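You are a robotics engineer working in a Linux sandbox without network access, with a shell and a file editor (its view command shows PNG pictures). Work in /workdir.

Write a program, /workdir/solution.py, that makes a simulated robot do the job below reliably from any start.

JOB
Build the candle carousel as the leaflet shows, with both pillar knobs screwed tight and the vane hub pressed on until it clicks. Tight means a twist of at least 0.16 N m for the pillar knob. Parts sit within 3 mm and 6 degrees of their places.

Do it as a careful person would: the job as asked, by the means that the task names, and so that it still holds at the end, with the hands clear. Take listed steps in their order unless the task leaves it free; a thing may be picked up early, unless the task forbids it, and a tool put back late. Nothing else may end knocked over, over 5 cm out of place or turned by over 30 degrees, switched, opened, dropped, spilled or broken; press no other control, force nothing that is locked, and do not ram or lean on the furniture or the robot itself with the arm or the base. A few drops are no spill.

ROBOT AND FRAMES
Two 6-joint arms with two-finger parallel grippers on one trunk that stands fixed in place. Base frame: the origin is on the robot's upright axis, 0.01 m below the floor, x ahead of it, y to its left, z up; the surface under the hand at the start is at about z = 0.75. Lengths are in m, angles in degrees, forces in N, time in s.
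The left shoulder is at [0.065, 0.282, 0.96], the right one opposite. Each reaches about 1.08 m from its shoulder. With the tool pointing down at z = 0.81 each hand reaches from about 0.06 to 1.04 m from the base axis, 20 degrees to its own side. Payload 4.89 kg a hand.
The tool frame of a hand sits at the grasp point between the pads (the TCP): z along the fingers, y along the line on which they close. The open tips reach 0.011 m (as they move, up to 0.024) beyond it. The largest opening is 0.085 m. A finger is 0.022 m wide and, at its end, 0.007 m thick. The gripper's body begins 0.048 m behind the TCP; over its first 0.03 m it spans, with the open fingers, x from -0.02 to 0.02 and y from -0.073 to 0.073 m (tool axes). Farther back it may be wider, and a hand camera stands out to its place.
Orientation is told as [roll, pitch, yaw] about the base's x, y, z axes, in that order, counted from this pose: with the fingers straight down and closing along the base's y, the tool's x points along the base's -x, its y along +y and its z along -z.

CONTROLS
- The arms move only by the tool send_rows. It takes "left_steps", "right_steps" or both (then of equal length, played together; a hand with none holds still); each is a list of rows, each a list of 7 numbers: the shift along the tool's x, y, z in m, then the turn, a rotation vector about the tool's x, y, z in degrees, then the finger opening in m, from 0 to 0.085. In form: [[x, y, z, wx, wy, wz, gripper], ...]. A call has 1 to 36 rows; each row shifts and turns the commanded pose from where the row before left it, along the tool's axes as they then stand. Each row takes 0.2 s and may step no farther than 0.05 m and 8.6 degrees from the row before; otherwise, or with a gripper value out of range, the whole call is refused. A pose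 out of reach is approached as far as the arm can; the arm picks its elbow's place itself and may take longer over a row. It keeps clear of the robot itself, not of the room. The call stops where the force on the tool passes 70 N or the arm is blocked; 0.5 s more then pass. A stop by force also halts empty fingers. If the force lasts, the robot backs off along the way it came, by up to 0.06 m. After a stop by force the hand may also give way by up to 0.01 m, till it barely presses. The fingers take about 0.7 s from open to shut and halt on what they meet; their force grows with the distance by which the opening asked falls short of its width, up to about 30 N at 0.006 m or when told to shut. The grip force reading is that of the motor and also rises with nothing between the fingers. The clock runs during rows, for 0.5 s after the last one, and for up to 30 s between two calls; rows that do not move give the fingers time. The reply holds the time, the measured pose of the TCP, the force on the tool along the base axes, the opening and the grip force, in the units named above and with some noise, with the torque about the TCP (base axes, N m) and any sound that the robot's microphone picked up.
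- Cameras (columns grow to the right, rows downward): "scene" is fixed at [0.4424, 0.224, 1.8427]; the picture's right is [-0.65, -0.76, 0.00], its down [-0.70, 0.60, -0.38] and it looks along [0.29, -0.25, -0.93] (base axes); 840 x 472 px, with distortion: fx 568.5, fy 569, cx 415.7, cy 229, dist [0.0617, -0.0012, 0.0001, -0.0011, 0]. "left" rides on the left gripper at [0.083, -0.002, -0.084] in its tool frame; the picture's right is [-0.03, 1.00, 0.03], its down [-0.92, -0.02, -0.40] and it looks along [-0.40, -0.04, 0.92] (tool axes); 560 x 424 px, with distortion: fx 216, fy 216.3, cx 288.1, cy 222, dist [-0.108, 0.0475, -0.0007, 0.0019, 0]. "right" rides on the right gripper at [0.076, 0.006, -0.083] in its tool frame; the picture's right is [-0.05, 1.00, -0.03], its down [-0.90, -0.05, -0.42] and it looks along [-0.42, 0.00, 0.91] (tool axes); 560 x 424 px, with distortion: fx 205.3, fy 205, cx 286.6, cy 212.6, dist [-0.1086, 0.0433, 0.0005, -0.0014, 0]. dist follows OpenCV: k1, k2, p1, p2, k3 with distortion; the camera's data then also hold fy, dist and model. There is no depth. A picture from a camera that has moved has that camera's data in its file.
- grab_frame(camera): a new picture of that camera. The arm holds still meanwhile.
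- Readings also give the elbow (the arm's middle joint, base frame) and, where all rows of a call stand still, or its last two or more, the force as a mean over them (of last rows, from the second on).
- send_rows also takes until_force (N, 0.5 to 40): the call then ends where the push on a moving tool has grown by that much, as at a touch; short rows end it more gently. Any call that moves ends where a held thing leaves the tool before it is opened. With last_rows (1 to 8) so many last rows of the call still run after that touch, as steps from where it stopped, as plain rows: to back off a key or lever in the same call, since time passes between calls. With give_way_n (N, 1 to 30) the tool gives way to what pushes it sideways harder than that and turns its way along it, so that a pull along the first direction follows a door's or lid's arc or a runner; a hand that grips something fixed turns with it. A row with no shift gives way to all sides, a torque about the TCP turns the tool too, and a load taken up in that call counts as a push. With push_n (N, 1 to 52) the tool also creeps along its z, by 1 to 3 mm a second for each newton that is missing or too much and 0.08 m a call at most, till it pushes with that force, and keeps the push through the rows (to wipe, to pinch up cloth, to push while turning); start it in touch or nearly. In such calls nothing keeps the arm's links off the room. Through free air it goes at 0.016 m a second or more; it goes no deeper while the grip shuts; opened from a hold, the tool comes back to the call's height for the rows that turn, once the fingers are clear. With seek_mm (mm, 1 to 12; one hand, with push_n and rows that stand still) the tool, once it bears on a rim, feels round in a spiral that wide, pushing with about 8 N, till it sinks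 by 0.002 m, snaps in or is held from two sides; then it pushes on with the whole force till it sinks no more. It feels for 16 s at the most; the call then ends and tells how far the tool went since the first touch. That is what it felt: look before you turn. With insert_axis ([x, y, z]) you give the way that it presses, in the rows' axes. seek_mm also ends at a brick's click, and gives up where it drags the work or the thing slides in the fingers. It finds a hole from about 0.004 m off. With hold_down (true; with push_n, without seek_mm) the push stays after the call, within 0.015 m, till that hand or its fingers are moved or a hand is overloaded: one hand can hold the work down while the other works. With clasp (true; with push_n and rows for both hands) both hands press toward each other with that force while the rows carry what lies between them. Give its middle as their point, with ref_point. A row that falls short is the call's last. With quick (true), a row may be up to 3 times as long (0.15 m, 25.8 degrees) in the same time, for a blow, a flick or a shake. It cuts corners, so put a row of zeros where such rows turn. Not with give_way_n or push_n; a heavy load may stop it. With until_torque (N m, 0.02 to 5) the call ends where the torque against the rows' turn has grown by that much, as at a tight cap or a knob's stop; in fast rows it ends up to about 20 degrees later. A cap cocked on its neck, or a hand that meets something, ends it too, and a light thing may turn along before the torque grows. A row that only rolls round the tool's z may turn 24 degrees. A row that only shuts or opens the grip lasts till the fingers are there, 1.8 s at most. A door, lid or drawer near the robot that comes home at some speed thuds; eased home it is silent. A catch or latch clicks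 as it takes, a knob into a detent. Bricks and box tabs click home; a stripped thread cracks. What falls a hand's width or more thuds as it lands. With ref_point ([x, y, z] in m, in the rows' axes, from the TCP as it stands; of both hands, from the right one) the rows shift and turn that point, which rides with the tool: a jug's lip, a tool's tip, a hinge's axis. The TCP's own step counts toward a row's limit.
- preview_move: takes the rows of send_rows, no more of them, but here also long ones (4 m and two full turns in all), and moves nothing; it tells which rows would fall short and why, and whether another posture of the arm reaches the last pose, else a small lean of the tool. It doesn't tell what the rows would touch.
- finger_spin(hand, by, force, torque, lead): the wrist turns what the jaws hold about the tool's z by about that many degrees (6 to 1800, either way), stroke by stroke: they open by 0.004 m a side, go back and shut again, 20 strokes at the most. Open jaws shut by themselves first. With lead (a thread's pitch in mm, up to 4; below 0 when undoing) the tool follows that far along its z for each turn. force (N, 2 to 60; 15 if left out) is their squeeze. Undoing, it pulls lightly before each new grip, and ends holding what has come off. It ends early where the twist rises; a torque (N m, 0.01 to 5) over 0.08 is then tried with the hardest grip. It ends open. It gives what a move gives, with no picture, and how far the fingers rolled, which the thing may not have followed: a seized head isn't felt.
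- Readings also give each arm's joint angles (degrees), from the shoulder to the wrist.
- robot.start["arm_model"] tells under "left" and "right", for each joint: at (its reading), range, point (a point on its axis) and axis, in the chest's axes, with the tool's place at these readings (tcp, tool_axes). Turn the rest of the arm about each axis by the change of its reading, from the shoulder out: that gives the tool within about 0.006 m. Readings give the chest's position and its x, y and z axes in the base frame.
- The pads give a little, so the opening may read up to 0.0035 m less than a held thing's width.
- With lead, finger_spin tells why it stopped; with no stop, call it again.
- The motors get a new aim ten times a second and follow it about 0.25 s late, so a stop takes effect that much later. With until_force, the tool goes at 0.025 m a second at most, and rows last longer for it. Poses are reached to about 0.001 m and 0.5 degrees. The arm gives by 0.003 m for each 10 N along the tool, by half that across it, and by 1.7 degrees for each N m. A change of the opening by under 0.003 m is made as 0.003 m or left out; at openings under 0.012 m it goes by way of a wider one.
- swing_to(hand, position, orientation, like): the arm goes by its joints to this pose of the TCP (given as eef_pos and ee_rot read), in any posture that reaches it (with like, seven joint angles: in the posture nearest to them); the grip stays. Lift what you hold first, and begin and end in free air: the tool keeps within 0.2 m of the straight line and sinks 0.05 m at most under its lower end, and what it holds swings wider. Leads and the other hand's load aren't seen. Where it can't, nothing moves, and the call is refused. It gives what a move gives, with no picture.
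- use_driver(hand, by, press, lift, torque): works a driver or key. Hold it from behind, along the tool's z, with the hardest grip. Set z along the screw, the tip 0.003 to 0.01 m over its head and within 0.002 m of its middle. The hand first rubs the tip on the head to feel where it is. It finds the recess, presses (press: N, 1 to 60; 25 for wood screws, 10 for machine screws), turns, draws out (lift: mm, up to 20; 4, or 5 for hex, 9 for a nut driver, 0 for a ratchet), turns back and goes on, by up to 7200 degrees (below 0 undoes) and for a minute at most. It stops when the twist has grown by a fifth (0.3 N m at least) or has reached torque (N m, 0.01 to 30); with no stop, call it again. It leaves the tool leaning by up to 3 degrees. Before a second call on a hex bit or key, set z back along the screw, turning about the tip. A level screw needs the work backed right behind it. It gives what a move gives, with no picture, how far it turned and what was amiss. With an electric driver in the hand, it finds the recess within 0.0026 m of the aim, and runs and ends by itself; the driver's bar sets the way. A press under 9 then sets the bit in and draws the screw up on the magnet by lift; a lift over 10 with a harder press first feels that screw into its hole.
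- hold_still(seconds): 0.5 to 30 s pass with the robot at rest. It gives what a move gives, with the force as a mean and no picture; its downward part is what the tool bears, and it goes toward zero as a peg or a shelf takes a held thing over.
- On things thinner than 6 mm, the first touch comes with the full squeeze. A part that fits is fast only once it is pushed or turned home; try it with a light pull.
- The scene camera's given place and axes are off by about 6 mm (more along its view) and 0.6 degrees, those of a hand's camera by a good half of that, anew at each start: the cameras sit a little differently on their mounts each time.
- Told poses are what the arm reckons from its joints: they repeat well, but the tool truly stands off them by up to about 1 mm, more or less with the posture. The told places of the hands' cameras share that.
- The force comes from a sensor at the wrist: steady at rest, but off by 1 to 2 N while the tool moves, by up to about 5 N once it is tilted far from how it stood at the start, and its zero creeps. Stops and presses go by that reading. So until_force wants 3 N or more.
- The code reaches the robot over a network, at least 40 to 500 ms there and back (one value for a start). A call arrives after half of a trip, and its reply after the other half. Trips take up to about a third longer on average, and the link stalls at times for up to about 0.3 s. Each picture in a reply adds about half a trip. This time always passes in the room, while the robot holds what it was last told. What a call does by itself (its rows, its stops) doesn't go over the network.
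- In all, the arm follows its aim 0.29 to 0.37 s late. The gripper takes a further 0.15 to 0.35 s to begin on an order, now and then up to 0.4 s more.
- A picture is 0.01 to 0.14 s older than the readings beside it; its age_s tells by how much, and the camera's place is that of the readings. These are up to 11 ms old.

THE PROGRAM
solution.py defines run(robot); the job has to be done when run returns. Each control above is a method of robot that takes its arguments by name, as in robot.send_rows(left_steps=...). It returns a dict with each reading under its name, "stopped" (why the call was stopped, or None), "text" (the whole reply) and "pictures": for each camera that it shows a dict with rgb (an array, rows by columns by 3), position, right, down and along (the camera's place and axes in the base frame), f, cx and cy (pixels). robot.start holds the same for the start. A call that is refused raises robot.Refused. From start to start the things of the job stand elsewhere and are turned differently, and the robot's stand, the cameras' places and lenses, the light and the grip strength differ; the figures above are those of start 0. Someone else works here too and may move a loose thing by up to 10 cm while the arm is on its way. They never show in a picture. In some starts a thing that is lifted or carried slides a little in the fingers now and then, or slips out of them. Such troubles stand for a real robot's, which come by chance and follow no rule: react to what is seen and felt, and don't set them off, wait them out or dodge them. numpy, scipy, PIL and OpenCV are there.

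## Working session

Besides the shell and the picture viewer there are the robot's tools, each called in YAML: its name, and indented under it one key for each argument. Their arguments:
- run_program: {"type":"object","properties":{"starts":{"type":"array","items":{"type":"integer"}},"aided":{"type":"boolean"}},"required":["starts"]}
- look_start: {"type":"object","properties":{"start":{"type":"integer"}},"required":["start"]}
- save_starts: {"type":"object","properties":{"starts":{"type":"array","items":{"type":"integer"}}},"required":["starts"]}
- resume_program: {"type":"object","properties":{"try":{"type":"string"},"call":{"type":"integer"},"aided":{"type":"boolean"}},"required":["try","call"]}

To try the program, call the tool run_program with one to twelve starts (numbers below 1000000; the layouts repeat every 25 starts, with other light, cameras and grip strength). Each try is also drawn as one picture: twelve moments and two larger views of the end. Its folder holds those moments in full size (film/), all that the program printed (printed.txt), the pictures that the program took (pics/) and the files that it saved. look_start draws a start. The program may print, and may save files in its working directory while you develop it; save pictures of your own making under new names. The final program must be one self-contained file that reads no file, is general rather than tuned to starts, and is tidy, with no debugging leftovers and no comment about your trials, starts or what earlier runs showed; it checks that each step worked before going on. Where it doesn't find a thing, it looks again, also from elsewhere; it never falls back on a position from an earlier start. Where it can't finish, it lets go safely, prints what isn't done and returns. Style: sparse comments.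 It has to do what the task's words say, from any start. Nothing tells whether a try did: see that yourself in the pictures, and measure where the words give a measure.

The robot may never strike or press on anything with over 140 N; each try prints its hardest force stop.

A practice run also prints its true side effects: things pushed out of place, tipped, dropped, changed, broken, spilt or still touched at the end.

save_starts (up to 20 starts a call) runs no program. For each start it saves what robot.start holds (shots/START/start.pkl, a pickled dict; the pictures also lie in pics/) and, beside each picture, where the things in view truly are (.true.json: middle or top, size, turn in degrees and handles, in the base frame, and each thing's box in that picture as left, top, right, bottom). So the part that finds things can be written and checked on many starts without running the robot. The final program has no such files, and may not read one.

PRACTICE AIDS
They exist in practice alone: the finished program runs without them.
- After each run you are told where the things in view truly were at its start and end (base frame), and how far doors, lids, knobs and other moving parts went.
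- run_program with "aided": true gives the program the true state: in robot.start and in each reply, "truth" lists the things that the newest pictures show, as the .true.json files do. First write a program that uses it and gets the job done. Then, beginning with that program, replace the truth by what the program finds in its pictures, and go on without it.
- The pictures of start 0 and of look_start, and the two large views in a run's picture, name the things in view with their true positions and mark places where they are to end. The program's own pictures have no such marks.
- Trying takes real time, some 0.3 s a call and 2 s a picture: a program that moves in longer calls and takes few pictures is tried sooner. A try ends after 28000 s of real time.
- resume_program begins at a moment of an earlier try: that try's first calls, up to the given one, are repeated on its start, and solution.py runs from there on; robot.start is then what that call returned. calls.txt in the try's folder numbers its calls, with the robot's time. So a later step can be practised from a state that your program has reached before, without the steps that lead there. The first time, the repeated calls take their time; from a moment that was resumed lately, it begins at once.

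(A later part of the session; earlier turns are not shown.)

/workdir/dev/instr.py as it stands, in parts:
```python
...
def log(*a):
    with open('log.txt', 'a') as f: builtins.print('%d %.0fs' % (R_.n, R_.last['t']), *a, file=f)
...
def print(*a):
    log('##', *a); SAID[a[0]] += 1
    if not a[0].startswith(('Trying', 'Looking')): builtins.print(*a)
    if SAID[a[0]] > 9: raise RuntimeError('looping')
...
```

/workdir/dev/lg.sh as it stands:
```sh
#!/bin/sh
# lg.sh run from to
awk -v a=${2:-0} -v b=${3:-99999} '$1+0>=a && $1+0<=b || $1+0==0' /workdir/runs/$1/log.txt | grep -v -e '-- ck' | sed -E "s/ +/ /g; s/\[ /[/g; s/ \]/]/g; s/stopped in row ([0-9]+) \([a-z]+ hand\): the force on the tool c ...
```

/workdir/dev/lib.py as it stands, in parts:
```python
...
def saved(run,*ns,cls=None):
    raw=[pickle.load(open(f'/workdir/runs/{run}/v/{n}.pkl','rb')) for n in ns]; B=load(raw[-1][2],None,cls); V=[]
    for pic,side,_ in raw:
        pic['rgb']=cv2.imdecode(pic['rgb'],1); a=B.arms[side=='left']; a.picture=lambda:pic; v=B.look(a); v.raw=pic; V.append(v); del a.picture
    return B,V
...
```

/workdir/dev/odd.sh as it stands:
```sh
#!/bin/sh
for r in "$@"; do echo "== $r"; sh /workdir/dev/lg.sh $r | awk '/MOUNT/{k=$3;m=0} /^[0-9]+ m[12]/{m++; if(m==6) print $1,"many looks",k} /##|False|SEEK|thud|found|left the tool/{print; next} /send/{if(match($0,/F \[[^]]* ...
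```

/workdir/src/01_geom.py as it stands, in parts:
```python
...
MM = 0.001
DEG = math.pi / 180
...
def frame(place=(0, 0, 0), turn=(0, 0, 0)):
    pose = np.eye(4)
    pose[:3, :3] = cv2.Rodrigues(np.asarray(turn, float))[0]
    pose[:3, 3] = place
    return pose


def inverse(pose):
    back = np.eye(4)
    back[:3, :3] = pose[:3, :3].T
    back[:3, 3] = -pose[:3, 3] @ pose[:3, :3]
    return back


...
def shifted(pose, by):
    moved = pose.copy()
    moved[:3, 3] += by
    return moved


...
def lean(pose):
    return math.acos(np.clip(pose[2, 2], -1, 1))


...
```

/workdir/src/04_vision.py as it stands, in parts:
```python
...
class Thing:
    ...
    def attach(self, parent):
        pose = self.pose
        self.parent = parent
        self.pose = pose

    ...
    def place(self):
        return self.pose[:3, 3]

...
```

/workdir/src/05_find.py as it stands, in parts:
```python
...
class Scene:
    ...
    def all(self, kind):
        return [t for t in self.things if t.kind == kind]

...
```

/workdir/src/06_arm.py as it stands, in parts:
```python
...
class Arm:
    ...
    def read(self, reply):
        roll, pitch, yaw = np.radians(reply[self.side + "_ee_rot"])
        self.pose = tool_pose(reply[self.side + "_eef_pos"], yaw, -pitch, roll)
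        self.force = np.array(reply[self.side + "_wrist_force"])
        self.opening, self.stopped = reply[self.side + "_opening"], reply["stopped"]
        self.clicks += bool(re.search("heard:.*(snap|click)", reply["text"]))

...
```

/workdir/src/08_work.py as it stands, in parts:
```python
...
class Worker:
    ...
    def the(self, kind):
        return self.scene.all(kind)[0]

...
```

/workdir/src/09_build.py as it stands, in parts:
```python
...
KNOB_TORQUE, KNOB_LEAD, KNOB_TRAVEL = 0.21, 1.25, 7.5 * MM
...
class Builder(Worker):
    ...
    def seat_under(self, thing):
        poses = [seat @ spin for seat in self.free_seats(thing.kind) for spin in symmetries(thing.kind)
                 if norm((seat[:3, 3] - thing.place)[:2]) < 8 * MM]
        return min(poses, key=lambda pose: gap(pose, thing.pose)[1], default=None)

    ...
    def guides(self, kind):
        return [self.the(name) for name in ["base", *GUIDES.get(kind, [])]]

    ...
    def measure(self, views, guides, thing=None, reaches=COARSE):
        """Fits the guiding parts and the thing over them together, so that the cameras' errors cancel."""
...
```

```bash
cd /workdir; for r in 045_start121 045_start124; do echo == $r; sh dev/lg.sh $r | awk '/PICK knob/{p=1} p' | cut -c1-260 | tail -42; done
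```

```text
== 045_start121
506 opening 25.2 force 34.5
507 MOUNT knob tool [0 0 19.9]
512 m2 base .69 d[.4 .2 0] err[.7 .6 1.7] | crossbar .76 d[-.2 -.1 0] err[.9 1.5 1.7] tilt .4/0 | knob .58 d[-.7 .5 .1] r[0 .2 0] -
513 trim 0 [-.1 .2 0] drift [-.3 .2 .2]
515 m2 base .70 d[-.1 -.3 0] err[.5 .3 1.7] | crossbar .80 d[.1 0 0] err[.7 1.3 1.7] tilt .4/0 | knob .63 d[-.4 -.1 .5] r[0 .1 0] -
519 trim 3 [.3 1.3 -.4] drift [0 .5 -.5]
520 send r {uf4.5} F [.1 -.1 1.6] g25.2 z926.8 STOP7
522 fing r F [0 .4 .4] g38.1 z920.6 
523 fing r F [-.2 .3 .9] g37.7 z918.3 
524 fing r F [-.2 .3 .8] g37.7 z918.3 the twist at the wrist rose to the torque asked for 
524 release at [823.7 -87.2 146.2] F [-.2 .3 .8] g37.7 .0
528 m2 base .75 d[-.4 .2 0] err[.1 .5 1.7] | crossbar .78 d[.1 0 0] err[.2 1.6 1.7] tilt .4/0
528 PICK knob right [1012.9 -168.1 745.9] tool [0 -25 15] cost 1.1 
532 confirm knob True .82 moved [.5 1 0] -
535 confirm knob True .55 moved [.6 .4 0] -
538 trim 1 [-.2 -.2 0] drift [-.6 -.5 0]
539 opening 25.2 force 34.6
540 SET knob [788.5 -308.4 745.7]
544 send r {uf3.5} F [-1.1 .1 1.6] g25.2 z774.5 STOP10
544 release at [788.3 -308.5 0] F [-1.1 .1 1.6] g25.2 34.9
547 confirm knob True .81 moved [-1.2 .1 0] -
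547 PICK knob right [787.3 -308.3 745.7] tool [0 0 0] cost 1.0 final
550 confirm knob True .82 moved [.1 0 0] -
553 confirm knob True .82 moved [.2 0 0] -
556 trim 1 [.1 -.2 -.6] drift [.5 0 -.2]
557 opening 25.2 force 34.9
558 MOUNT knob tool [0 0 19.6]
565 m2 base .76 d[.1 -.4 0] err[.2 .2 1.7] | crossbar .71 d[0 0 0] err[.3 1.2 1.7] tilt .4/0 | knob .51 d[-.1 .3 .2] r[0 .2 0] -
566 trim 0 [.1 .2 0] drift [0 .2 -.3]
568 m2 base .76 d[.2 -.1 0] err[.4 .1 1.7] | crossbar .73 d[.1 0 0] err[.5 1.2 1.7] tilt .4/0 | knob .62 d[.1 .1 -.6] -
572 trim 3 [.4 -.3 .2] drift [.1 -.3 .1]
573 send r {uf4.5} F [-.3 .4 2.1] g25.2 z922.9 STOP7
574 fing r F [-.6 -.1 .9] g38.1 z920.8 
575 fing r F [-.1 -.6 .4] g37.7 z919.4 
576 fing r F [-.4 .1 .4] g37.7 z919.2 the twist at the wrist rose to the torque asked for 
577 fing r F [.3 -.1 1] g37.7 z919.3 the twist at the wrist rose to the torque asked for 
578 fing r F [-.3 .1 1] g37.7 z919.4 the twist at the wrist rose to the torque asked for 
579 fing r F [.3 .3 .7] g37.7 z919.6 the twist at the wrist rose to the torque asked for 
580 fing r F [-.2 .1 1.1] g38.1 z919.7 the twist at the wrist rose to the torque asked for 
580 ## Stopped, as a knob does not come tight. Not done: knob, hub, vane.
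580 SET knob [728.5 -258.4 745.7]
586 END cpu68 mem533
== 045_start124
469 PICK knob right [871.3 -352.9 739.1] tool [0 0 -.2] cost .8 final
472 confirm knob True .83 moved [-.1 .7 0] -
475 confirm knob True .83 moved [-.2 -.1 0] -
480 trim 3 [.1 -.6 .4] drift [.6 -.3 0]
481 opening 25.2 force 41.7
482 MOUNT knob tool [0 .1 7.3]
489 m2 base .72 d[-.5 -.1 0] err[-.3 -.4 -.4] | crossbar .89 d[.1 .2 0] err[.5 -.2 -.4] tilt .2/0 | knob .73 d[.6 .3 .2] r[0 -.1 0] -
490 trim 0 [.3 -.2 0] drift [.2 -.2 -.9]
492 m2 base .75 d[-.1 -.3 0] err[-.3 -.7 -.4] | crossbar .84 d[.4 .2 0] err[.3 -.2 -.4] tilt .2/0 | knob .72 d[.2 .2 -.5] r[0 -.1 0] -
493 trim 0 [.1 .3 0] drift [-.1 .3 -.2]
494 send r {uf4.5} F [-.9 .2 .9] g24.7 z917.5 STOP7
495 fing r F [-.4 .6 -.8] g37.7 z914.5 
496 fing r F [-.1 .2 .8] g37.7 z912.5 
497 fing r F [-.5 .3 .1] g37.7 z912.5 the twist at the wrist rose to the torque asked for 
497 release at [784.8 -101.6 147.8] F [-.5 .3 .1] g37.7 .1
501 m2 base .75 d[-.4 -1.3 0] r[0 0 -.5] err[.2 -1.1 -.4] | crossbar .78 d[-.1 .1 0] err[-.2 .4 -.4] tilt .2/0
501 PICK knob right [841 -484.8 739.1] tool [0 0 -14.9] cost 1.8 final
504 confirm knob True .84 moved [-.2 .3 0] -
507 confirm knob True .80 moved [.1 .1 0] -
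509 trim 0 [.2 .3 .4] drift [.2 .3 .4]
510 opening 24.7 force 41.6
511 MOUNT knob tool [0 0 -98.1]
518 m2 base .76 d[.3 .2 0] err[.5 -.9 -.4] | crossbar .85 d[-.8 -.3 0] err[.2 -.2 -.4] tilt .2/0 | knob .83 d[.2 -.1 .6] r[0 .1 0] -
522 trim 3 [0 .3 -.4] drift [-.1 .4 -1]
524 m2 base .77 d[0 .2 0] err[.5 -.6 -.4] | crossbar .84 d[-.4 -.1 0] err[.2 -.4 -.4] tilt .2/0 | knob .81 d[-.1 0 -.2] r[0 .1 0] -
525 trim 0 [.1 0 0] drift [0 0 -.4]
526 send r {uf4.5} F [.4 .8 .4] g24.7 z917.2 STOP7
527 fing r F [-.7 .7 0] g37.7 z914.8 
528 fing r F [-.2 .3 -.2] g37.7 z913.9 
529 fing r F [-.3 .8 .4] g37.7 z913.8 the twist at the wrist rose to the torque asked for 
530 fing r F [-.2 .8 0] g37.7 z913.7 the twist at the wrist rose to the torque asked for 
531 fing r F [.1 .8 0] g37.7 z913.8 the twist at the wrist rose to the torque asked for 
532 fing r F [-.3 .9 -.4] g37.7 z913.7 the twist at the wrist rose to the torque asked for 
533 fing r F [-.3 .2 -.1] g37.7 z913.7 the twist at the wrist rose to the torque asked for 
533 ## Stopped, as a knob does not come tight. Not done: knob, hub, vane.
533 SET knob [667.3 -154.9 738.7]
539 END cpu61 mem600
```

```bash
cd /workdir && ls runs/045_start121; cat runs/045_start121/printed.txt | cut -c1-300; grep -n finger_spin runs/045_start121/calls.txt | cut -c1-400; for r in runs/04[45]_* runs/039*; do echo $r; sh dev/lg.sh ${r#runs/} | awk '/MOUNT knob/{p=1; printf "  |"} /release/{p=0} p&&/(send|fing)/{match($0,/z[0-9.]+/); printf " %s%s", substr($0,RSTART+1,RLENGTH-1), (/torque asked/?"T":(/fing/?"f":""))} END{print ""}'; done
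```

```text
calls.txt
ck
film
film.png
log.txt
ov
pics
printed.txt
solution.py
v
Stopped, as a knob does not come tight. Not done: knob, hub, vane.
something has been moved x2;
522:522 851.0 s finger_spin
523:523 914.1 s finger_spin
524:524 948.5 s finger_spin
574:574 1079.5 s finger_spin
575:575 1143.0 s finger_spin
576:576 1178.3 s finger_spin
577:577 1190.5 s finger_spin
578:578 1203.0 s finger_spin
579:579 1215.4 s finger_spin
580:580 1227.9 s finger_spin
runs/044_start109
  | 916.3 914.1f 911.8f 911.9T  | 915.4 912.4f 910.3f 910.0T
runs/044_start111
  | 922.1 919.5f 917.6f 917.5T  | 921.6 918.8f 917.3f 916.3T
runs/044_start113
  | 914.2 912.0f 909.7f 909.2T  | 914.0 911.7f 908.6f 908.1T
runs/044_start115
  | 906.1f 904.6f 904.5T  | 906.8f 904.4f 903.6T
runs/044_start117

runs/044_start119
  | 912.6 911.1f 908.0f 907.9T  | 912.4 909.8f 908.2f 907.5T
runs/045_start113
  | 914.0 911.3f 909.4f 909.0T  | 914.3 911.2f 908.9f 909.0T
runs/045_start117
  | 916.0 918.0 914.2 911.8f 910.2f 909.6T  | 914.6 911.3f 909.7f 909.4T
runs/045_start120
  | 906.9f 904.9f 904.8T  | 910.2 906.3f 904.4f 903.8T
runs/045_start121
  | 926.8 920.6f 918.3f 918.3T  | 922.9 920.8f 919.4f 919.2T 919.3T 919.4T 919.6T 919.7T
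runs/045_start122
  | 916.2 913.2f 909.9f 909.8T  | 912.9 910.2f 907.4f 907.2T
runs/045_start124
  | 917.5 914.5f 912.5f 912.5T  | 917.2 914.8f 913.9f 913.8T 913.7T 913.8T 913.7T 913.7T
runs/039_start100
  | 919.5 913.9f 910.7f 910.6T  | 919.6 916.9f 914.7f 914.8T
runs/039_start102
  | 910.1f 906.5f 905.9T  | 917.9 914.7 911.4f 908.6f 907.8T
runs/039_start105
  | 913.4 910.9f 909.1f 908.8T  | 916.5 916.8 912.4 909.1f 906.0f 904.3T
runs/039_start106
  | 922.5 919.7f 917.7f 916.3T  | 923.3 921.0f 919.0f 918.7T
runs/039_start108
  | 921.4 915.7f 913.0f 912.1T  | 922.0 919.8f 917.2f 916.4T
runs/039_start118
```

```bash
cd /workdir && cat dev/lib.py; cat > dev/tk.py <<'EOF'
exec(open('/workdir/dev/lib.py').read())
import re as _re
for run in sorted(r.split('/')[-1] for p in('045','044','039') for r in glob.glob('/workdir/runs/'+p+'*')):
    L=open(f'/workdir/runs/{run}/log.txt').read().split('\n'); k=None; out=[]
    ns=sorted(int(f.split('/')[-1][:-4]) for f in glob.glob(f'/workdir/runs/{run}/v/*.pkl'))
    for l in L:
        if 'MOUNT' in l: k=l.split()[3]
        if ' SET ' in l: k=None
        if 'release at' in l and k in('knob',):
            n=int(l.split()[0]); vs=[m for m in ns if n<m<=n+4]
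            if not vs: continue
            B,V=saved(run,*vs); base=B.the('base')
            t=min([t for t in B.scene.all('knob') if not t.parent],key=lambda t:-t.place[2])
            seat=B.seat_under(t); t.pose=seat@frame(-Z*KNOB_TRAVEL); t.attach(base); s0=t.local
            r=[]
            for dz in (0,-5):
                t.local=shifted(s0,Z*dz*MM); sc=B.measure(V,B.guides('knob'),t)[-1]; off=inverse(s0)@t.local
                r.append(f'{len(V)} {sc:.2f} {off[:3,3]/MM} {lean(off)/DEG:.0f}')
            out.append(' / '.join(r))
    print(run,' || '.join(out))
EOF
python3 dev/tk.py
```

```text
import os; os.environ['OPENBLAS_NUM_THREADS']='1'
import glob,pickle,sys,time,json
for f in sorted(glob.glob('/workdir/src/*.py')): exec(compile(open(f).read(),f,'exec'))
np.set_printoptions(precision=4,suppress=True,linewidth=200)
hand_shape=lambda g,l:Hand(g,l).shape
class Mnt:
    def __init__(s,fix=None): s.fix=np.eye(4) if fix is None else fix
def pview(f,mounts):
    c=pickle.load(open(f,'rb')); T=frame(c['tool'][0]); T[:3,:3]=c['tool'][1]
    v=View(c,mounts[c['hand']]); v.blockers=[(hand_shape(c['g'],inverse(T)@v.told),T)]; v.name=f.split('/')[-1]; v.hand=c['hand']; v.tool=T; return v
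def asdict(v):
    P=v.pose; return dict(rgb=v.rgb,position=P[:3,3],right=P[:3,0],down=P[:3,1],along=P[:3,2],f=v.focal[0],fy=v.focal[1],cx=v.centre[0],cy=v.centre[1],dist=v.dist)
def overlay(v,things,others=(),size=420,pad=12,found=False,box=None):
    uv=np.vstack([v.project(apply(t.pose,t.shape.points)) for t in things]); lo,hi=np.maximum(uv.min(0)-pad,0),np.minimum(uv.max(0)+pad,v.size)
    if box is not None: lo,hi=np.array(box[:2]),np.array(box[2:])
    k=size/max((hi-lo).max(),10); c=(lo+hi)/2; M=np.array([[k,0,size/2-k*c[0]],[0,k,size/2-k*c[1]]])
    im=cv2.warpAffine(v.rgb,M,(size,size),flags=cv2.INTER_CUBIC)[:,:,::-1].copy()
    for t in things:
        o=Outline(t,v,others)
        if len(o.points)<4: continue
        for p in o.pixels()@M[:,:2].T+M[:,2]: cv2.circle(im,(int(p[0]*16),int(p[1]*16)),10,(255,255,0),-1,cv2.LINE_AA,4)
    cv2.putText(im,getattr(v,'name',''),(2,12),0,.4,(0,255,0)); return im
def grid(ims,cols,out='/workdir/tmp/a.png'):
    ims=list(ims)
    while len(ims)%cols: ims.append(ims[0]*0)
    cv2.imwrite(out,np.vstack([np.hstack(ims[i:i+cols]) for i in range(0,len(ims),cols)]))
from ortho import truth
import re
NAMES={'carousel base':'base','fir tree':'tree','cream tealight':'tealight'}
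def survey(n):
    M={h:Mnt() for h in('right','left')}; V=[]
    for i,c in enumerate(pickle.load(open(f'/workdir/data/s{n}.pkl','rb'))):
        v=View(c,M[c['hand']]); v.blockers=[(hand_shape(c['g'],inverse(c['tool'])@v.told),c['tool'])]; v.name=f'{n}:{i}'; v.tool=c['tool']; V.append(v)
    return M,V
SV=sorted(int(re.findall(r'\d+',f)[-1]) for f in glob.glob('/workdir/data/s*.pkl'))
def eul(p): return Rotation.from_matrix(p[:3,:3]).as_euler('xyz',degrees=True).round(1)
def world(n):
    M,V=survey(n); w=pickle.load(open(f'/workdir/data/w{n}.pkl','rb')); S=Scene(); S.height=w['z']; S.things=[Thing(k,p) for k,p in w['things']]
    for h in M: M[h].fix=w['fix'][h]; balance(M[h],[v for v in V if v.mount is M[h]],S.height)
    return M,V,S
_s=open('/workdir/dev/instr.py').read(); exec(_s[_s.index('TN = '):_s.index('def overlay')]); exec(_s[_s.index('def dump'):_s.index('def wrap_')])
exec(_s[_s.index('def overlay'):_s.index('def dump')].replace('def overlay','def ovl'))
def saved(run,*ns,cls=None):
    raw=[pickle.load(open(f'/workdir/runs/{run}/v/{n}.pkl','rb')) for n in ns]; B=load(raw[-1][2],None,cls); V=[]
    for pic,side,_ in raw:
        pic['rgb']=cv2.imdecode(pic['rgb'],1); a=B.arms[side=='left']; a.picture=lambda:pic; v=B.look(a); v.raw=pic; V.append(v); del a.picture
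    return B,V
def ck(run,n,cls=None): return load(pickle.load(open(f'/workdir/runs/{run}/ck/{n}.pkl','rb')),None,cls)
def show(a,p): return f'{(p[:3,3]*1e3).round()} {eul(p@DOWN).round()} q{(a.joints(p,False)/DEG).round()}'Traceback (most recent call last):
  File "/workdir/dev/tk.py", line 14, in <module>
    seat=B.seat_under(t); t.pose=seat@frame(-Z*KNOB_TRAVEL); t.attach(base); s0=t.local
                                 ~~~~^~~~~~~~~~~~~~~~~~~~~~
ValueError: matmul: Input operand 0 does not have enough dimensions (has 0, gufunc core with signature (n?,k),(k,m?)->(n?,m?) requires 1)
```

```bash
cd /workdir && sh dev/odd.sh 045_start120 045_start122 045_start117 045_start121
```

```text
== 045_start120
49 confirm crossbar False .01 moved [0 0 0] 
49 confirm crossbar False .01 moved [0 0 0] 
50 ## Trying again: something has been moved.
50 ## Looking for the crossbar.
63 found crossbar [673.9 66.5 730.4] [0 0 97.7] err[-.1 .5 -.6] 
418 send r SEEK F [.4 -1.2 .6] g22.4 z842.1 stopped in row 2 (right hand): it sank and bears again, or is held from two sides
420 send r SEEK F [-1.4 -.6 8.1] g22.4 z841.1 
436 send r SEEK F [.3 -.8 .9] g22.4 z817.6 stopped in row 2 (right hand): it sank and bears again, or is held from two sides
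441 many looks pillar
450 ## Trying again: the pillar does not sit right.
450 ## Looking for the pillar.
500 found pillar [814.2 -3.5 729.5] [-.3 2 -1.5] 
504 confirm pillar False .09 moved [0 0 0] 
505 ## Trying again: something has been moved.
505 ## Looking for the pillar.
522 found pillar [830.7 -32.5 733] [-15.1 -7.3 -1.9] err[-.7 .3 -.4] tilt 16.8/17
530 confirm pillar False .17 moved [0 0 0] err[1.6 -.5 -.4] tilt 16.8/17
531 ## Trying again: something has been moved.
531 ## Looking for the pillar.
541 found pillar [832.2 -34.2 730.7] [-15.1 -7.3 -1.9] err[.8 -1.3 -2.7] tilt 16.8/17
907 send l {} F [-1 -1.7 -1.9] g0.0 z888.2 stopped in row 4 (left hand): the held thing left the tool
907 ## Trying again: the vane slipped out of the fingers.
907 ## Looking for the vane.
917 found vane [645.7 442.3 741.8] [-34.4 8.4 76.7] err[-.3 .5 .3] tilt 35.3/35
976 send l {} F [-.8 -.2 .3] g0.0 z981.9 stopped in row 6 (left hand): the held thing left the tool
976 ## Trying again: the vane slipped out of the fingers.
976 ## Looking for the vane.
983 found vane [987.5 482.2 731.8] [-13.1 -.1 -116.7] err[-1.8 1.6 -6.4] tilt 13.1/167
1023 send l {} F [-.7 -2.2 .2] g20.0 z941.2 ['heard: thud']
1031 ## Trying again: the vane does not sit right.
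1031 ## Looking for the vane.
1039 found vane [634.3 178.1 745.1] [159.4 -13.1 -47.7] err[.3 .6 .1] tilt 155.7/156
1039 ## Stopped, as there is no way to lay the vane down. Not done: vane.
== 045_start122
146 send r {} F [.3 .3 -.4] g33.6 z955.5 stopped in row 5 (right hand): the held thing left the tool
146 ## Trying again: the tealight slipped out of the fingers.
146 ## Looking for the tealight.
157 found tealight [720.8 -416.8 737.6] [0 0 0] err[.8 -.8 -9.4] tilt .0/43
196 ## Trying again: the tealight does not sit right.
212 ## Trying again: the tealight is stuck.
212 ## Looking for the tealight.
225 found tealight [942.1 -202.5 765.5] [-18 4.8 -150.2] err[.8 -1 .1] tilt 18.6/22
239 ## Trying again: the tealight was not gripped properly.
239 ## Looking for the tealight.
253 found tealight [941.1 -204.5 758.6] [0 0 0] err[1.1 -.5 -.4] 
258 many looks tealight
876 confirm vane False .25 moved [0 0 0] err[-.4 -1 -2.9] tilt 36.4/62
876 ## Looking for the vane.
889 found vane [673.2 -53.6 744.4] [-60.6 -.9 -3.7] err[.5 -1.1 -.5] tilt 60.6/62
910 confirm vane False .11 moved [0 0 0] err[1.6 -3 -4.9] tilt 36.4/77
910 ## Looking for the vane.
922 found vane [700.9 -430.1 742.7] [-74.2 -5.6 -5.4] err[-.1 -.7 -1.1] tilt 74.3/77
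941 confirm vane False .13 moved [0 0 0] err[2.6 -4 -4.9] tilt 36.4/77
941 ## Looking for the vane.
953 found vane [680.3 -390.6 743.1] [-74 -5.4 -3.9] err[.3 -1 -.7] tilt 74.1/77
1018 many looks vane
1018 ## The carousel is built.
== 045_start117
318 ## Trying again: the tree could not be lined up.
493 send r SEEK F [1.6 -1.8 8.6] g24.0 z896.3 
635 ## Trying again: the vane could not be lined up.
858 many looks vane
858 ## The carousel is built.
== 045_start121
102 confirm hub False .01 moved [0 0 0] -
103 ## Trying again: something has been moved.
103 ## Looking for the hub.
117 found hub [640.7 -196.8 745.5] [0 0 -5.1] -
367 confirm pillar False .25 moved [0 0 0] err[-.3 -3.5 1.9] 
368 ## Trying again: something has been moved.
368 ## Looking for the pillar.
380 found pillar [917.4 -284.9 757.7] [0 0 -.1] err[.4 .1 1.7] 
387 confirm pillar False .20 moved [0 0 0] err[-.1 -2.5 1.7] 
487 send r SEEK F [-.5 .4 2.1] g24.1 z907.3 stopped in row 2 (right hand): it sank and bears again, or is held from two sides
580 ## Stopped, as a knob does not come tight. Not done: knob, hub, vane.
```

```bash
cd /workdir && sed -i "s/t=min(\[t for t in B.scene.all('knob') if not t.parent\],key=lambda t:-t.place\[2\])/t=min(B.scene.all('knob'),key=lambda t:norm(t.place-B.main.pose[:3,3])); t.attach(None)/" dev/tk.py && python3 dev/tk.py
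```

```text
039_start100 2 0.73 [ 0.9445  0.805  -0.064 ] 1 / 2 0.71 [ 0.9114  0.8369 -0.5535] 1 || 2 0.83 [0.4247 0.6084 0.4961] 1 / 2 0.78 [ 0.6201  0.6871 -0.4222] 1
039_start102 2 0.84 [0.2895 0.0981 0.3611] 0 / 2 0.83 [ 0.401   0.0416 -0.1458] 0 || 2 0.79 [ 0.3456 -0.0671  0.9235] 1 / 2 0.77 [ 0.7397 -0.1791 -0.202 ] 1
039_start105 2 0.73 [-0.0535  0.0934  0.8216] 1 / 2 0.68 [ 0.4239  0.009  -0.4285] 1 || 2 0.86 [-0.1331  0.127   0.4192] 1 / 2 0.82 [-0.0354  0.3834 -0.1802] 1
039_start106 2 0.81 [0.0584 0.0896 0.5267] 1 / 2 0.81 [ 0.2397 -0.0427 -0.0624] 1 || 2 0.76 [0.1617 0.1347 1.0037] 0 / 2 0.73 [0.3047 0.1805 0.4225] 1
039_start108 2 0.79 [-0.4669  0.5473  1.3822] 4 / 2 0.76 [-0.3402  0.5643  1.1937] 3 || 2 0.74 [0.5062 0.2034 0.6729] 2 / 2 0.76 [0.7201 0.4062 0.1371] 0
039_start118 
044_start109 2 0.70 [0.3564 0.18   1.2088] 1 / 2 0.67 [0.3784 0.1308 0.6863] 1 || 2 0.67 [0.0597 0.01   0.2742] 2 / 2 0.65 [ 0.2327 -0.1629 -0.7751] 2
044_start111 2 0.71 [1.0188 0.019  0.3865] 2 / 2 0.68 [ 1.2879 -0.0931 -0.7322] 2 || 2 0.78 [ 0.2758 -0.1163  1.7759] 1 / 2 0.74 [ 0.4354 -0.1735  0.9795] 1
044_start113 2 0.76 [0.6527 0.0969 0.5131] 1 / 2 0.66 [ 1.472  -0.2595 -2.3326] 2 || 2 0.71 [0.5648 0.2432 0.4981] 0 / 2 0.62 [ 1.2458 -0.4696 -3.2379] 2
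044_start115 2 0.77 [ 0.725  -0.1241  0.2782] 0 / 2 0.71 [ 1.2845 -0.5592 -2.2007] 1 || 2 0.84 [0.1079 0.3936 0.3783] 1 / 2 0.76 [ 0.9974  0.5823 -1.9787] 2
044_start117 
044_start119 2 0.71 [ 0.3958 -0.1753  0.653 ] 1 / 2 0.70 [ 1.0537 -0.2049 -1.5371] 2 || 2 0.73 [0.7847 0.0472 0.6992] 2 / 2 0.65 [ 1.2871 -0.2188 -1.1253] 2
045_start113 2 0.74 [0.443  0.1087 0.8592] 1 / 2 0.65 [ 1.4276  0.0167 -1.8672] 2 || 2 0.76 [0.7113 0.067  0.6586] 2 / 2 0.64 [ 1.9694 -0.4637 -2.637 ] 3
045_start117 2 0.82 [ 0.7547  0.2843 -0.4251] 1 / 2 0.81 [ 0.8872  0.2188 -1.0878] 1 || 2 0.75 [ 0.0752 -0.0919 -0.0821] 2 / 2 0.62 [ 0.6078 -0.0849 -2.9254] 0
045_start120 2 0.81 [0.1303 0.8178 0.8401] 1 / 2 0.80 [0.2109 0.9215 0.3938] 1 || 2 0.76 [0.2532 0.7082 0.756 ] 1 / 2 0.69 [ 0.6168  0.769  -0.3738] 1
045_start121 2 0.68 [-0.0999 -0.0062  1.2165] 0 / 2 0.60 [-0.2975  0.095   0.038 ] 1
045_start122 2 0.75 [ 0.3375 -0.0762  0.89  ] 1 / 2 0.71 [ 0.8082 -0.099  -0.7976] 1 || 2 0.74 [ 0.8765 -0.1685  0.8811] 1 / 2 0.67 [ 1.549  -0.5058 -1.4209] 1
045_start124 2 0.86 [0.6968 0.1682 0.1609] 1 / 2 0.87 [ 0.9332  0.1704 -0.9918] 2
```

```bash
cd /workdir && sh dev/lg.sh 045_start120 395 560 | cut -c1-230
```

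```text
396 trim 3 [.5 .4 -.6] drift [.6 .3 -.4]
397 opening 19.7 force 32.6
398 MOUNT pillar tool [0 35 -68.1]
406 m2 base .73 d[.6 .3 0] err[.3 .5 -.3] | pillar .33 d[5 -.4 1.8] r[.3 4.6 .1] 
409 trim 2 [-.1 -.1 -.4] drift [.1 .1 -.4]
411 m2 base .76 d[.1 -.1 0] err[.4 .4 -.3] | pillar .32 d[-.1 -.5 .2] r[.2 -.4 .1] 
412 trim 0 [.1 0 0] drift [.2 -.2 -.7]
414 send r {uf7 gw2} F [0 -.6 -.4] g22.4 z894.0 STOP11
415 send r {uf7 gw2} F [.2 -.8 -.6] g22.4 z884.1 STOP5
416 send r {uf7 gw2} F [1 -1.5 .7] g22.4 z875.4 STOP5
417 send r {uf7 gw2} F [.9 -1 .5] g22.4 z875.4 STOP3
418 send r SEEK F [.4 -1.2 .6] g22.4 z842.1 stopped in row 2 (right hand): it sank and bears again, or is held from two sides
419 send r {uf7 gw2} F [.3 -.8 .7] g22.4 z842.1 STOP3
420 send r SEEK F [-1.4 -.6 8.1] g22.4 z841.1 
421 send r {uf7 gw2} F [.8 -1.2 .8] g22.4 z841.0 STOP3
426 trim 3 [1 -.3 -.3] drift [.2 .2 -1.1]
428 m2 base .76 d[1 3.6 0] r[0 0 1.8] err[1.3 0 -.3] | pillar .32 d[1.7 -.4 1.7] r[.1 1.3 .1] 
431 trim 2 [.2 .2 .4] drift [-.4 .4 0]
433 send r {uf7 gw2} F [.6 -1.1 -.7] g22.4 z885.3 STOP14
434 send r {uf7 gw2} F [.5 -2 -.7] g22.4 z875.3 STOP6
435 send r {uf7 gw2} F [.3 -1 .5] g22.4 z874.7 STOP4
436 send r SEEK F [.3 -.8 .9] g22.4 z817.6 stopped in row 2 (right hand): it sank and bears again, or is held from two sides
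437 send r {uf7 gw2} F [.4 -.8 .5] g22.4 z817.6 STOP3
437 release at [816.8 -.3 23.4] F [.4 -.8 .5] g22.4 31.4
441 m2 base .72 d[.1 .4 0] err[.4 -.7 -.3] | pillar .21 d[2.9 -1.9 -.5] r[3.2 -1.1 .5] 
441 m2 base .77 d[.2 .4 0] err[.6 -.3 -.3] 
441 m2 base .74 d[-.1 -.2 0] err[.5 -.5 -.3] | pillar .23 d[2.8 -2 -.1] r[-.1 2.2 .5] 
450 m4 base .77 d[-.1 .3 0] err[.4 -.2 -.3] 
450 m4 base .76 d[.1 -.1 0] err[.5 -.3 -.3] | pillar .23 d[6.7 0 .2] r[3 -1.5 .4] 
450 ## Trying again: the pillar does not sit right.
450 ## Looking for the pillar.
500 found pillar [814.2 -3.5 729.5] [-.3 2 -1.5] 
500 PICK pillar right [814.2 -3.5 729.5] tool [2.5 -35.2 102.1] cost 1.9 final
504 confirm pillar False .09 moved [0 0 0] 
505 ## Trying again: something has been moved.
505 ## Looking for the pillar.
522 found pillar [830.7 -32.5 733] [-15.1 -7.3 -1.9] err[-.7 .3 -.4] tilt 16.8/17
522 PICK pillar right [830.7 -32.5 733] tool [3.4 18.5 -76.4] cost 1.9 final
527 confirm pillar True .35 moved [2.3 -.8 0] err[1.6 -.5 -.4] tilt 16.8/17
527 confirm vane True .59 moved [2.3 .5 0] err[2.3 1.4 -.2] tilt 34.8/35
530 confirm pillar False .17 moved [0 0 0] err[1.6 -.5 -.4] tilt 16.8/17
531 ## Trying again: something has been moved.
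531 ## Looking for the pillar.
541 found pillar [832.2 -34.2 730.7] [-15.1 -7.3 -1.9] err[.8 -1.3 -2.7] tilt 16.8/17
541 PICK pillar right [832.2 -34.2 730.7] tool [-3.6 -28.5 104.3] cost 1.8 final
545 confirm pillar True .55 moved [-2 3.8 0] err[-1.1 2.4 -2.7] tilt 16.8/17
548 confirm pillar True .33 moved [-.3 .1 0] err[-1.5 2.6 -2.7] tilt 16.8/17
553 trim 3 [-.5 .5 -.2] drift [-.5 .1 0]
554 opening 20.0 force 32.4
555 MOUNT pillar tool [0 -44.9 -5.8]
```

```bash
cd /workdir && cat dev/ov.py dev/pics.py; sh dev/lg.sh 045_start120 380 397 | cut -c1-200; python3 dev/ov.py 045_start120 385 460
```

```text
import sys,glob,cv2,numpy as np
r=sys.argv[1]; ims=[]
for n in sys.argv[2:]:
    if '_' in n: r=n; continue
    for f in sorted(glob.glob(f'/workdir/runs/{r}/ov/{int(n):04d}_*')):
        im=cv2.imread(f); ims+=[im[:,i:i+380] for i in range(0,im.shape[1],380)]
c=min(4,len(ims))
while len(ims)%c: ims.append(ims[0]*0)
cv2.imwrite('/workdir/tmp/a.png',np.vstack([np.hstack(ims[i:i+c]) for i in range(0,len(ims),c)]))
import sys,pickle,cv2,numpy as np
r=sys.argv[1]; ims=[]
for n in sys.argv[2:]:
    if '_' in n: r=n; continue
    pic,side,_=pickle.load(open(f'/workdir/runs/{r}/v/{n}.pkl','rb')); im=cv2.imdecode(pic['rgb'],1)[:,:,::-1].copy(); cv2.putText(im,f'{n} {side}',(2,12),0,.45,(0,255,0)); ims.append(im)
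c=min(3,len(ims))
while len(ims)%c: ims.append(ims[0]*0)
cv2.imwrite('/workdir/tmp/a.png',np.vstack([np.hstack(ims[i:i+c]) for i in range(0,len(ims),c)]))
383 m2 base .74 d[.1 .5 0] err[-.3 .1 -.3] | turntable .67 d[0 0 0] r[1.7 .5 -6.7] err[.2 .4 -.4] tilt 2.7/3 | snowman .61 d[.8 -.9 .6] r[-.4 1 0] err[.5 1.3 -.5] tilt 3.6/3
383 PICK pillar right [951.1 -139.3 742.7] tool [0 35 135.2] cost 1.7 final
388 confirm pillar True .75 moved [-2 -.4 0] err[-1 -.7 -.3] 
391 confirm pillar True .65 moved [-.1 .1 0] err[-1 -.6 -.3] 
391 confirm crossbar True .89 moved [-1.7 -.8 0] err[-.5 -.7 -.3] 
396 trim 3 [.5 .4 -.6] drift [.6 .3 -.4]
397 opening 19.7 force 32.6Traceback (most recent call last):
  File "/workdir/dev/ov.py", line 8, in <module>
    while len(ims)%c: ims.append(ims[0]*0)
          ~~~~~~~~^~
ZeroDivisionError: integer modulo by zero
```

View /workdir/tmp/a.png

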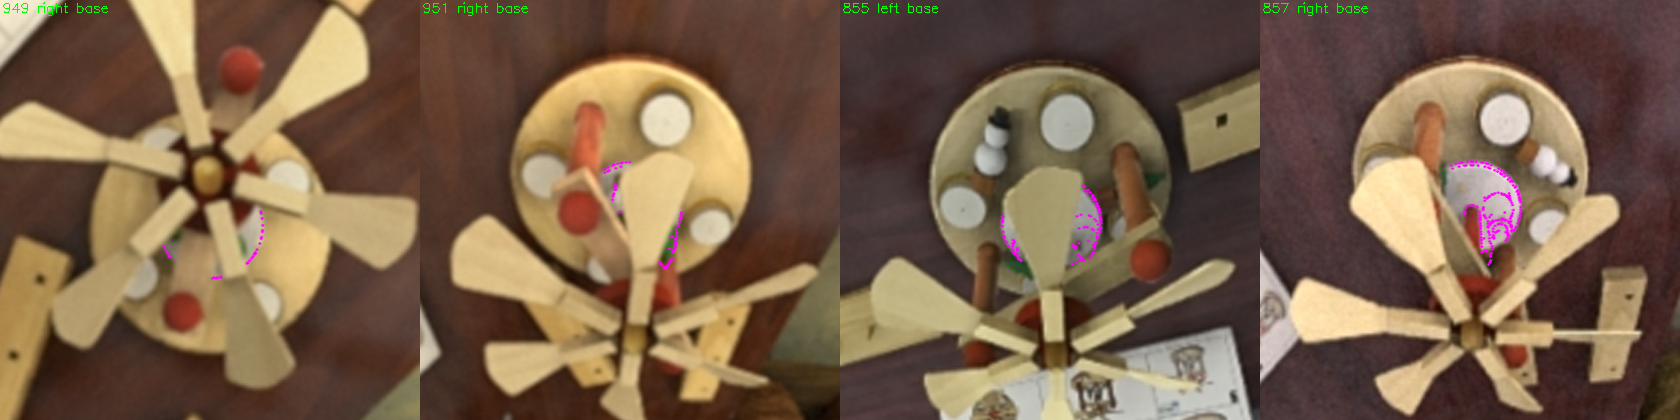

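```bash
cd /workdir && python3 dev/ov.py 045_start120 388 391 406 428 441 450
```

```text
(no output)
```

View /workdir/tmp/a.png

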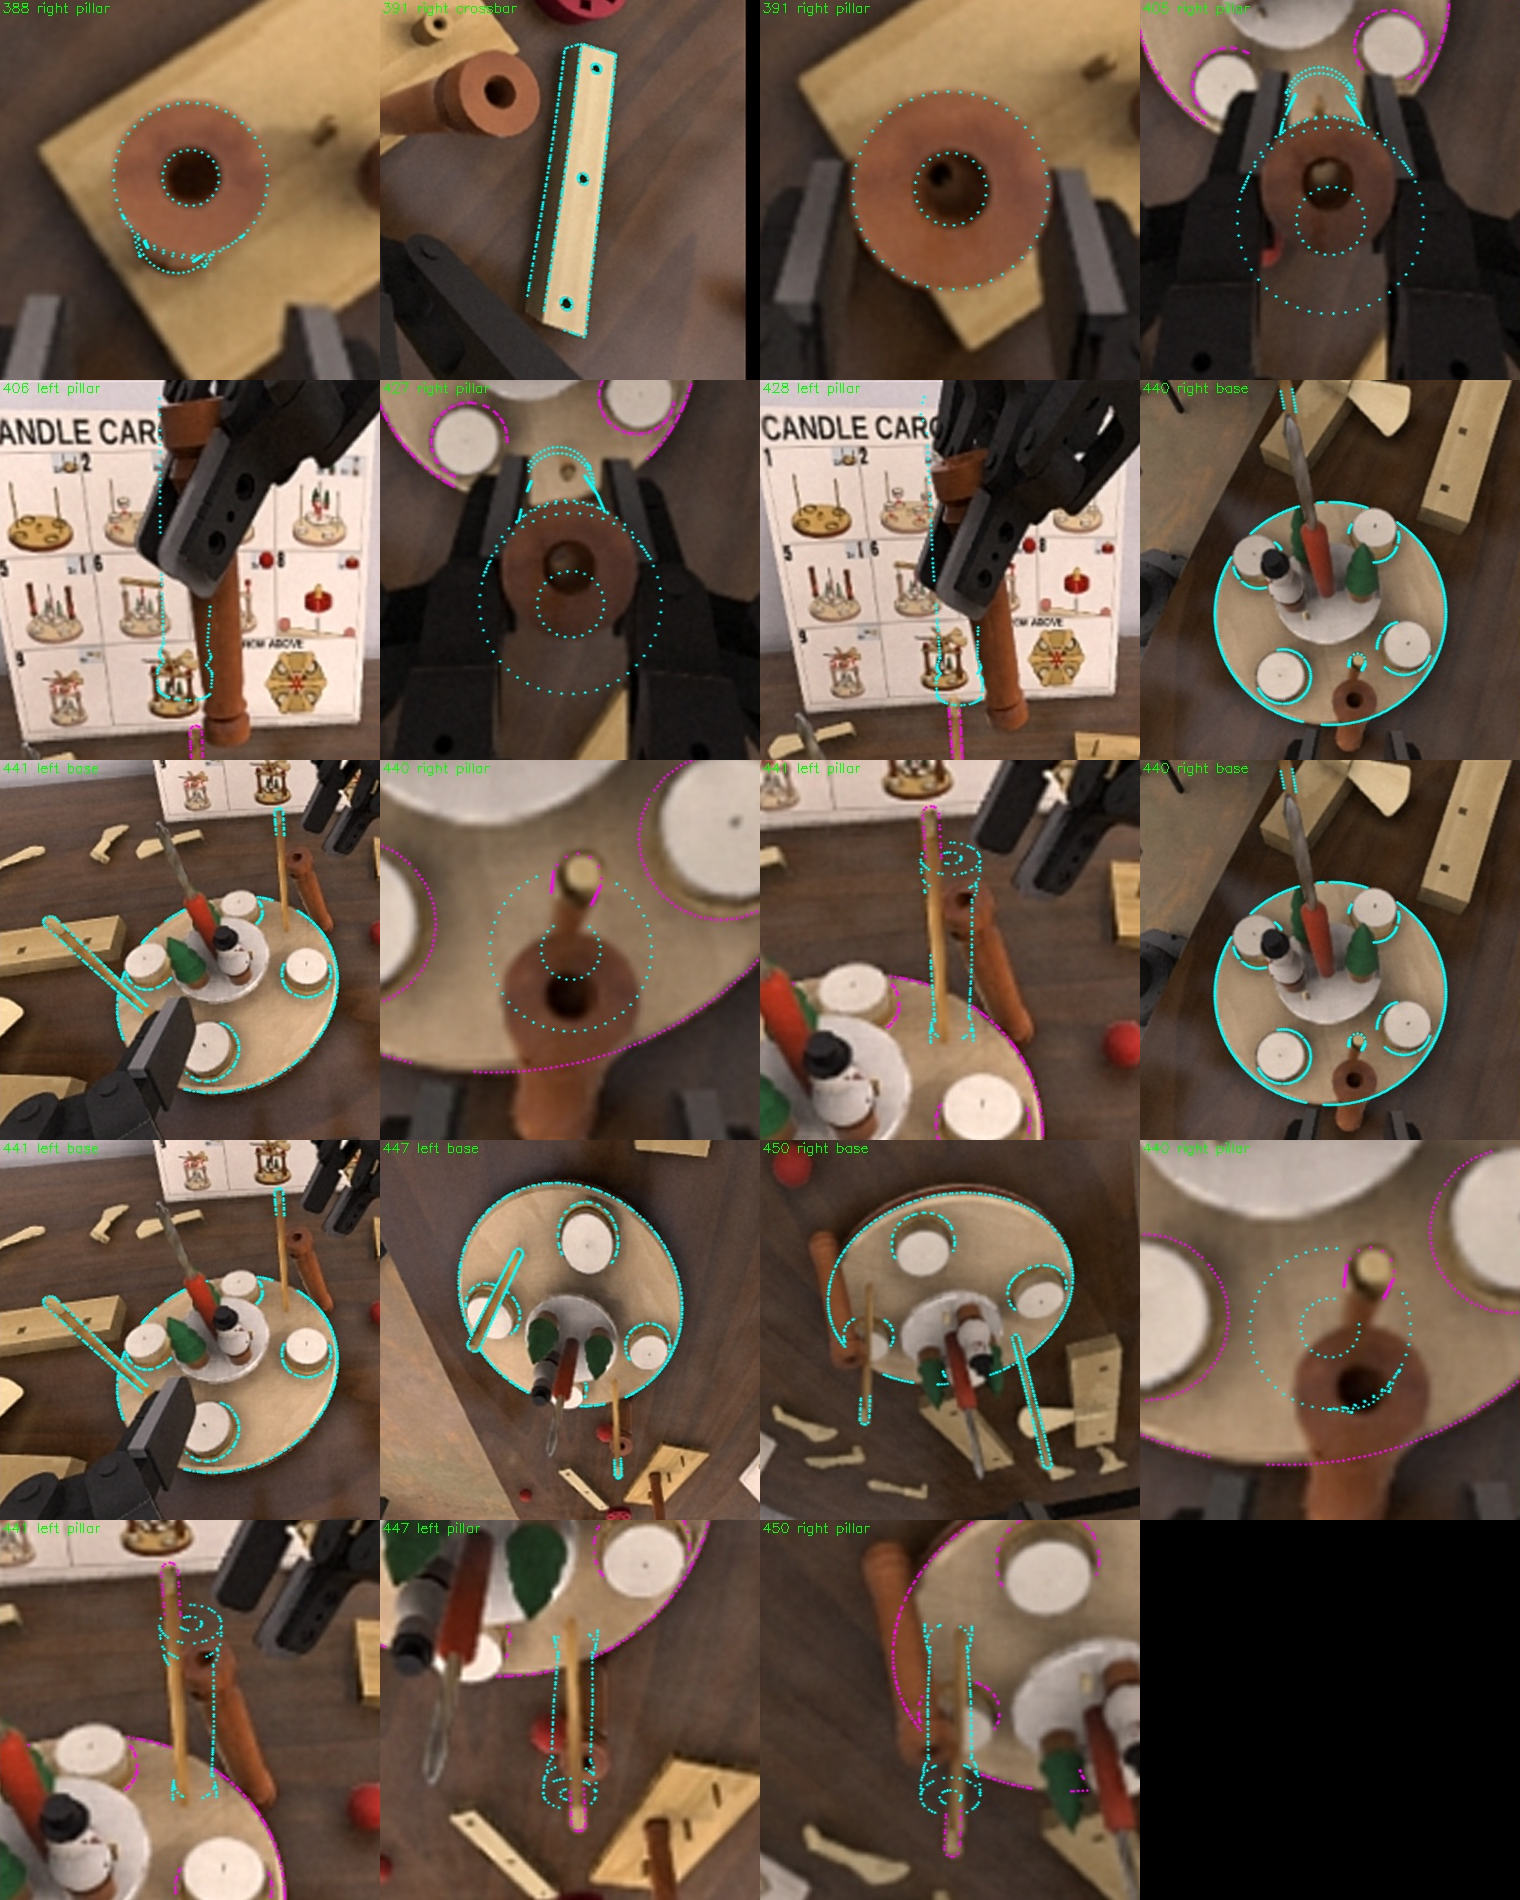

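```bash
cd /workdir && sh dev/lg.sh 045_start120 960 1045 | cut -c1-230; python3 dev/ov.py 045_start120 1015 1016 1017 1018 1019 1020 1021 1022 1025 1026
```

```text
961 m1 base .74 d[.6 .3 0] r[0 0 4.4] err[1.4 -.3 -.3] | hub .81 d[-2.2 0 .3] r[-.2 -.7 -4.5] -
961 PICK vane left [941.1 451.8 741.6] tool [-36.1 -20.5 -13] cost 4.3 final
964 confirm vane True .86 moved [.2 -.6 0] err[-.1 .5 .1] tilt 34.8/35
967 confirm vane True .72 moved [.1 .8 0] err[0 1.4 .1] tilt 34.8/35
972 trim 3 [-.4 .7 -.5] drift [0 1.4 -.8]
973 opening 12.4 force 33.1
974 MOUNT vane tool [-.2 -36 2.7]
976 send l {} F [-.8 -.2 .3] g0.0 z981.9 stopped in row 6 (left hand): the held thing left the tool
976 ## Trying again: the vane slipped out of the fingers.
976 ## Looking for the vane.
983 found vane [987.5 482.2 731.8] [-13.1 -.1 -116.7] err[-1.8 1.6 -6.4] tilt 13.1/167
983 TURN hub 160
985 m1 base .71 d[.2 -.4 0] r[0 0 .6] err[1.6 -.7 -.3] | hub .84 d[.2 0 .2] r[-.2 0 -.7] -
987 opening 14.0 force 33.0
991 m1 base .79 d[-1.1 .1 0] r[0 0 -4.4] err[.6 -.6 -.3] | hub .81 d[1.9 -.5 .1] r[.2 .9 3.6] -
991 PICK vane left [987.5 482.2 731.8] tool [15.9 -33.9 54.3] cost 4.1 final
994 confirm vane True .79 moved [0 -.1 0] err[-1.9 1.6 -6.4] tilt 13.1/167
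997 confirm vane True .70 moved [0 -.1 0] err[-1.9 1.5 -6.4] tilt 13.1/167
1001 trim 2 [.1 .2 0] drift [-.6 -.2 -.6]
1002 opening 11.9 force 32.6
1003 MOUNT vane tool [1 -35.4 -18.3]
1011 m2 base .75 d[-.4 .6 0] err[.2 0 -.3] | hub .79 d[.4 .1 0] r[-.8 -.2 .4] - | vane .64 d[-1.4 0 -.6] r[.2 -.5 .3] err[0 .9 -5.4] tilt .9/179
1015 trim 3 [.8 .4 .2] drift [.6 -.1 -.3]
1017 m2 base .75 d[0 -.1 0] err[.2 -.1 -.3] | hub .79 d[-.1 .1 0] r[.1 -.2 0] - | vane .61 d[.1 -.5 0] r[-.1 0 -.2] err[.3 .5 -5.7] tilt .2/179
1021 trim 3 [.3 -.5 -.2] drift [.3 -.3 -.6]
1022 send l {uf4.5} F [-.7 -1.9 .6] g11.9 z941.2 STOP11
1022 release at [744.6 73.2 181.8] F [-.7 -1.9 .6] g11.9 32.6
1023 send l {} F [-.7 -2.2 .2] g20.0 z941.2 ['heard: thud']
1026 m2 base .70 d[.1 0 0] err[.3 -.2 -.3] | hub .74 d[.1 .2 -.1] r[-.1 .1 -.2] - | vane .27 d[2.6 -2.1 -3] r[0 1 4.6] 
1026 m2 base .71 d[0 -.1 0] err[.2 -.3 -.3] | hub .66 d[0 -.1 .3] r[.1 .3 -.1] -
1026 m2 base .70 d[0 .1 0] err[.2 -.3 -.3] | hub .75 d[0 .1 -.1] r[-.1 -.2 .2] - | vane .29 d[3 -.4 -4.9] r[1.1 2.2 2.4] 
1031 m4 base .72 d[0 .3 0] err[.2 0 -.3] | hub .72 d[-.1 -.1 .2] r[.1 .2 0] -
1031 m4 base .71 d[0 0 0] err[.3 -.1 -.3] | hub .77 d[.1 .1 -.2] r[0 -.2 .1] - | vane .26 d[-.7 -3.4 -1.9] r[-3.9 -2.2 2.4] 
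1031 ## Trying again: the vane does not sit right.
1031 ## Looking for the vane.
1039 found vane [634.3 178.1 745.1] [159.4 -13.1 -47.7] err[.3 .6 .1] tilt 155.7/156
1039 ## Stopped, as there is no way to lay the vane down. Not done: vane.
1043 END cpu136 mem464
```

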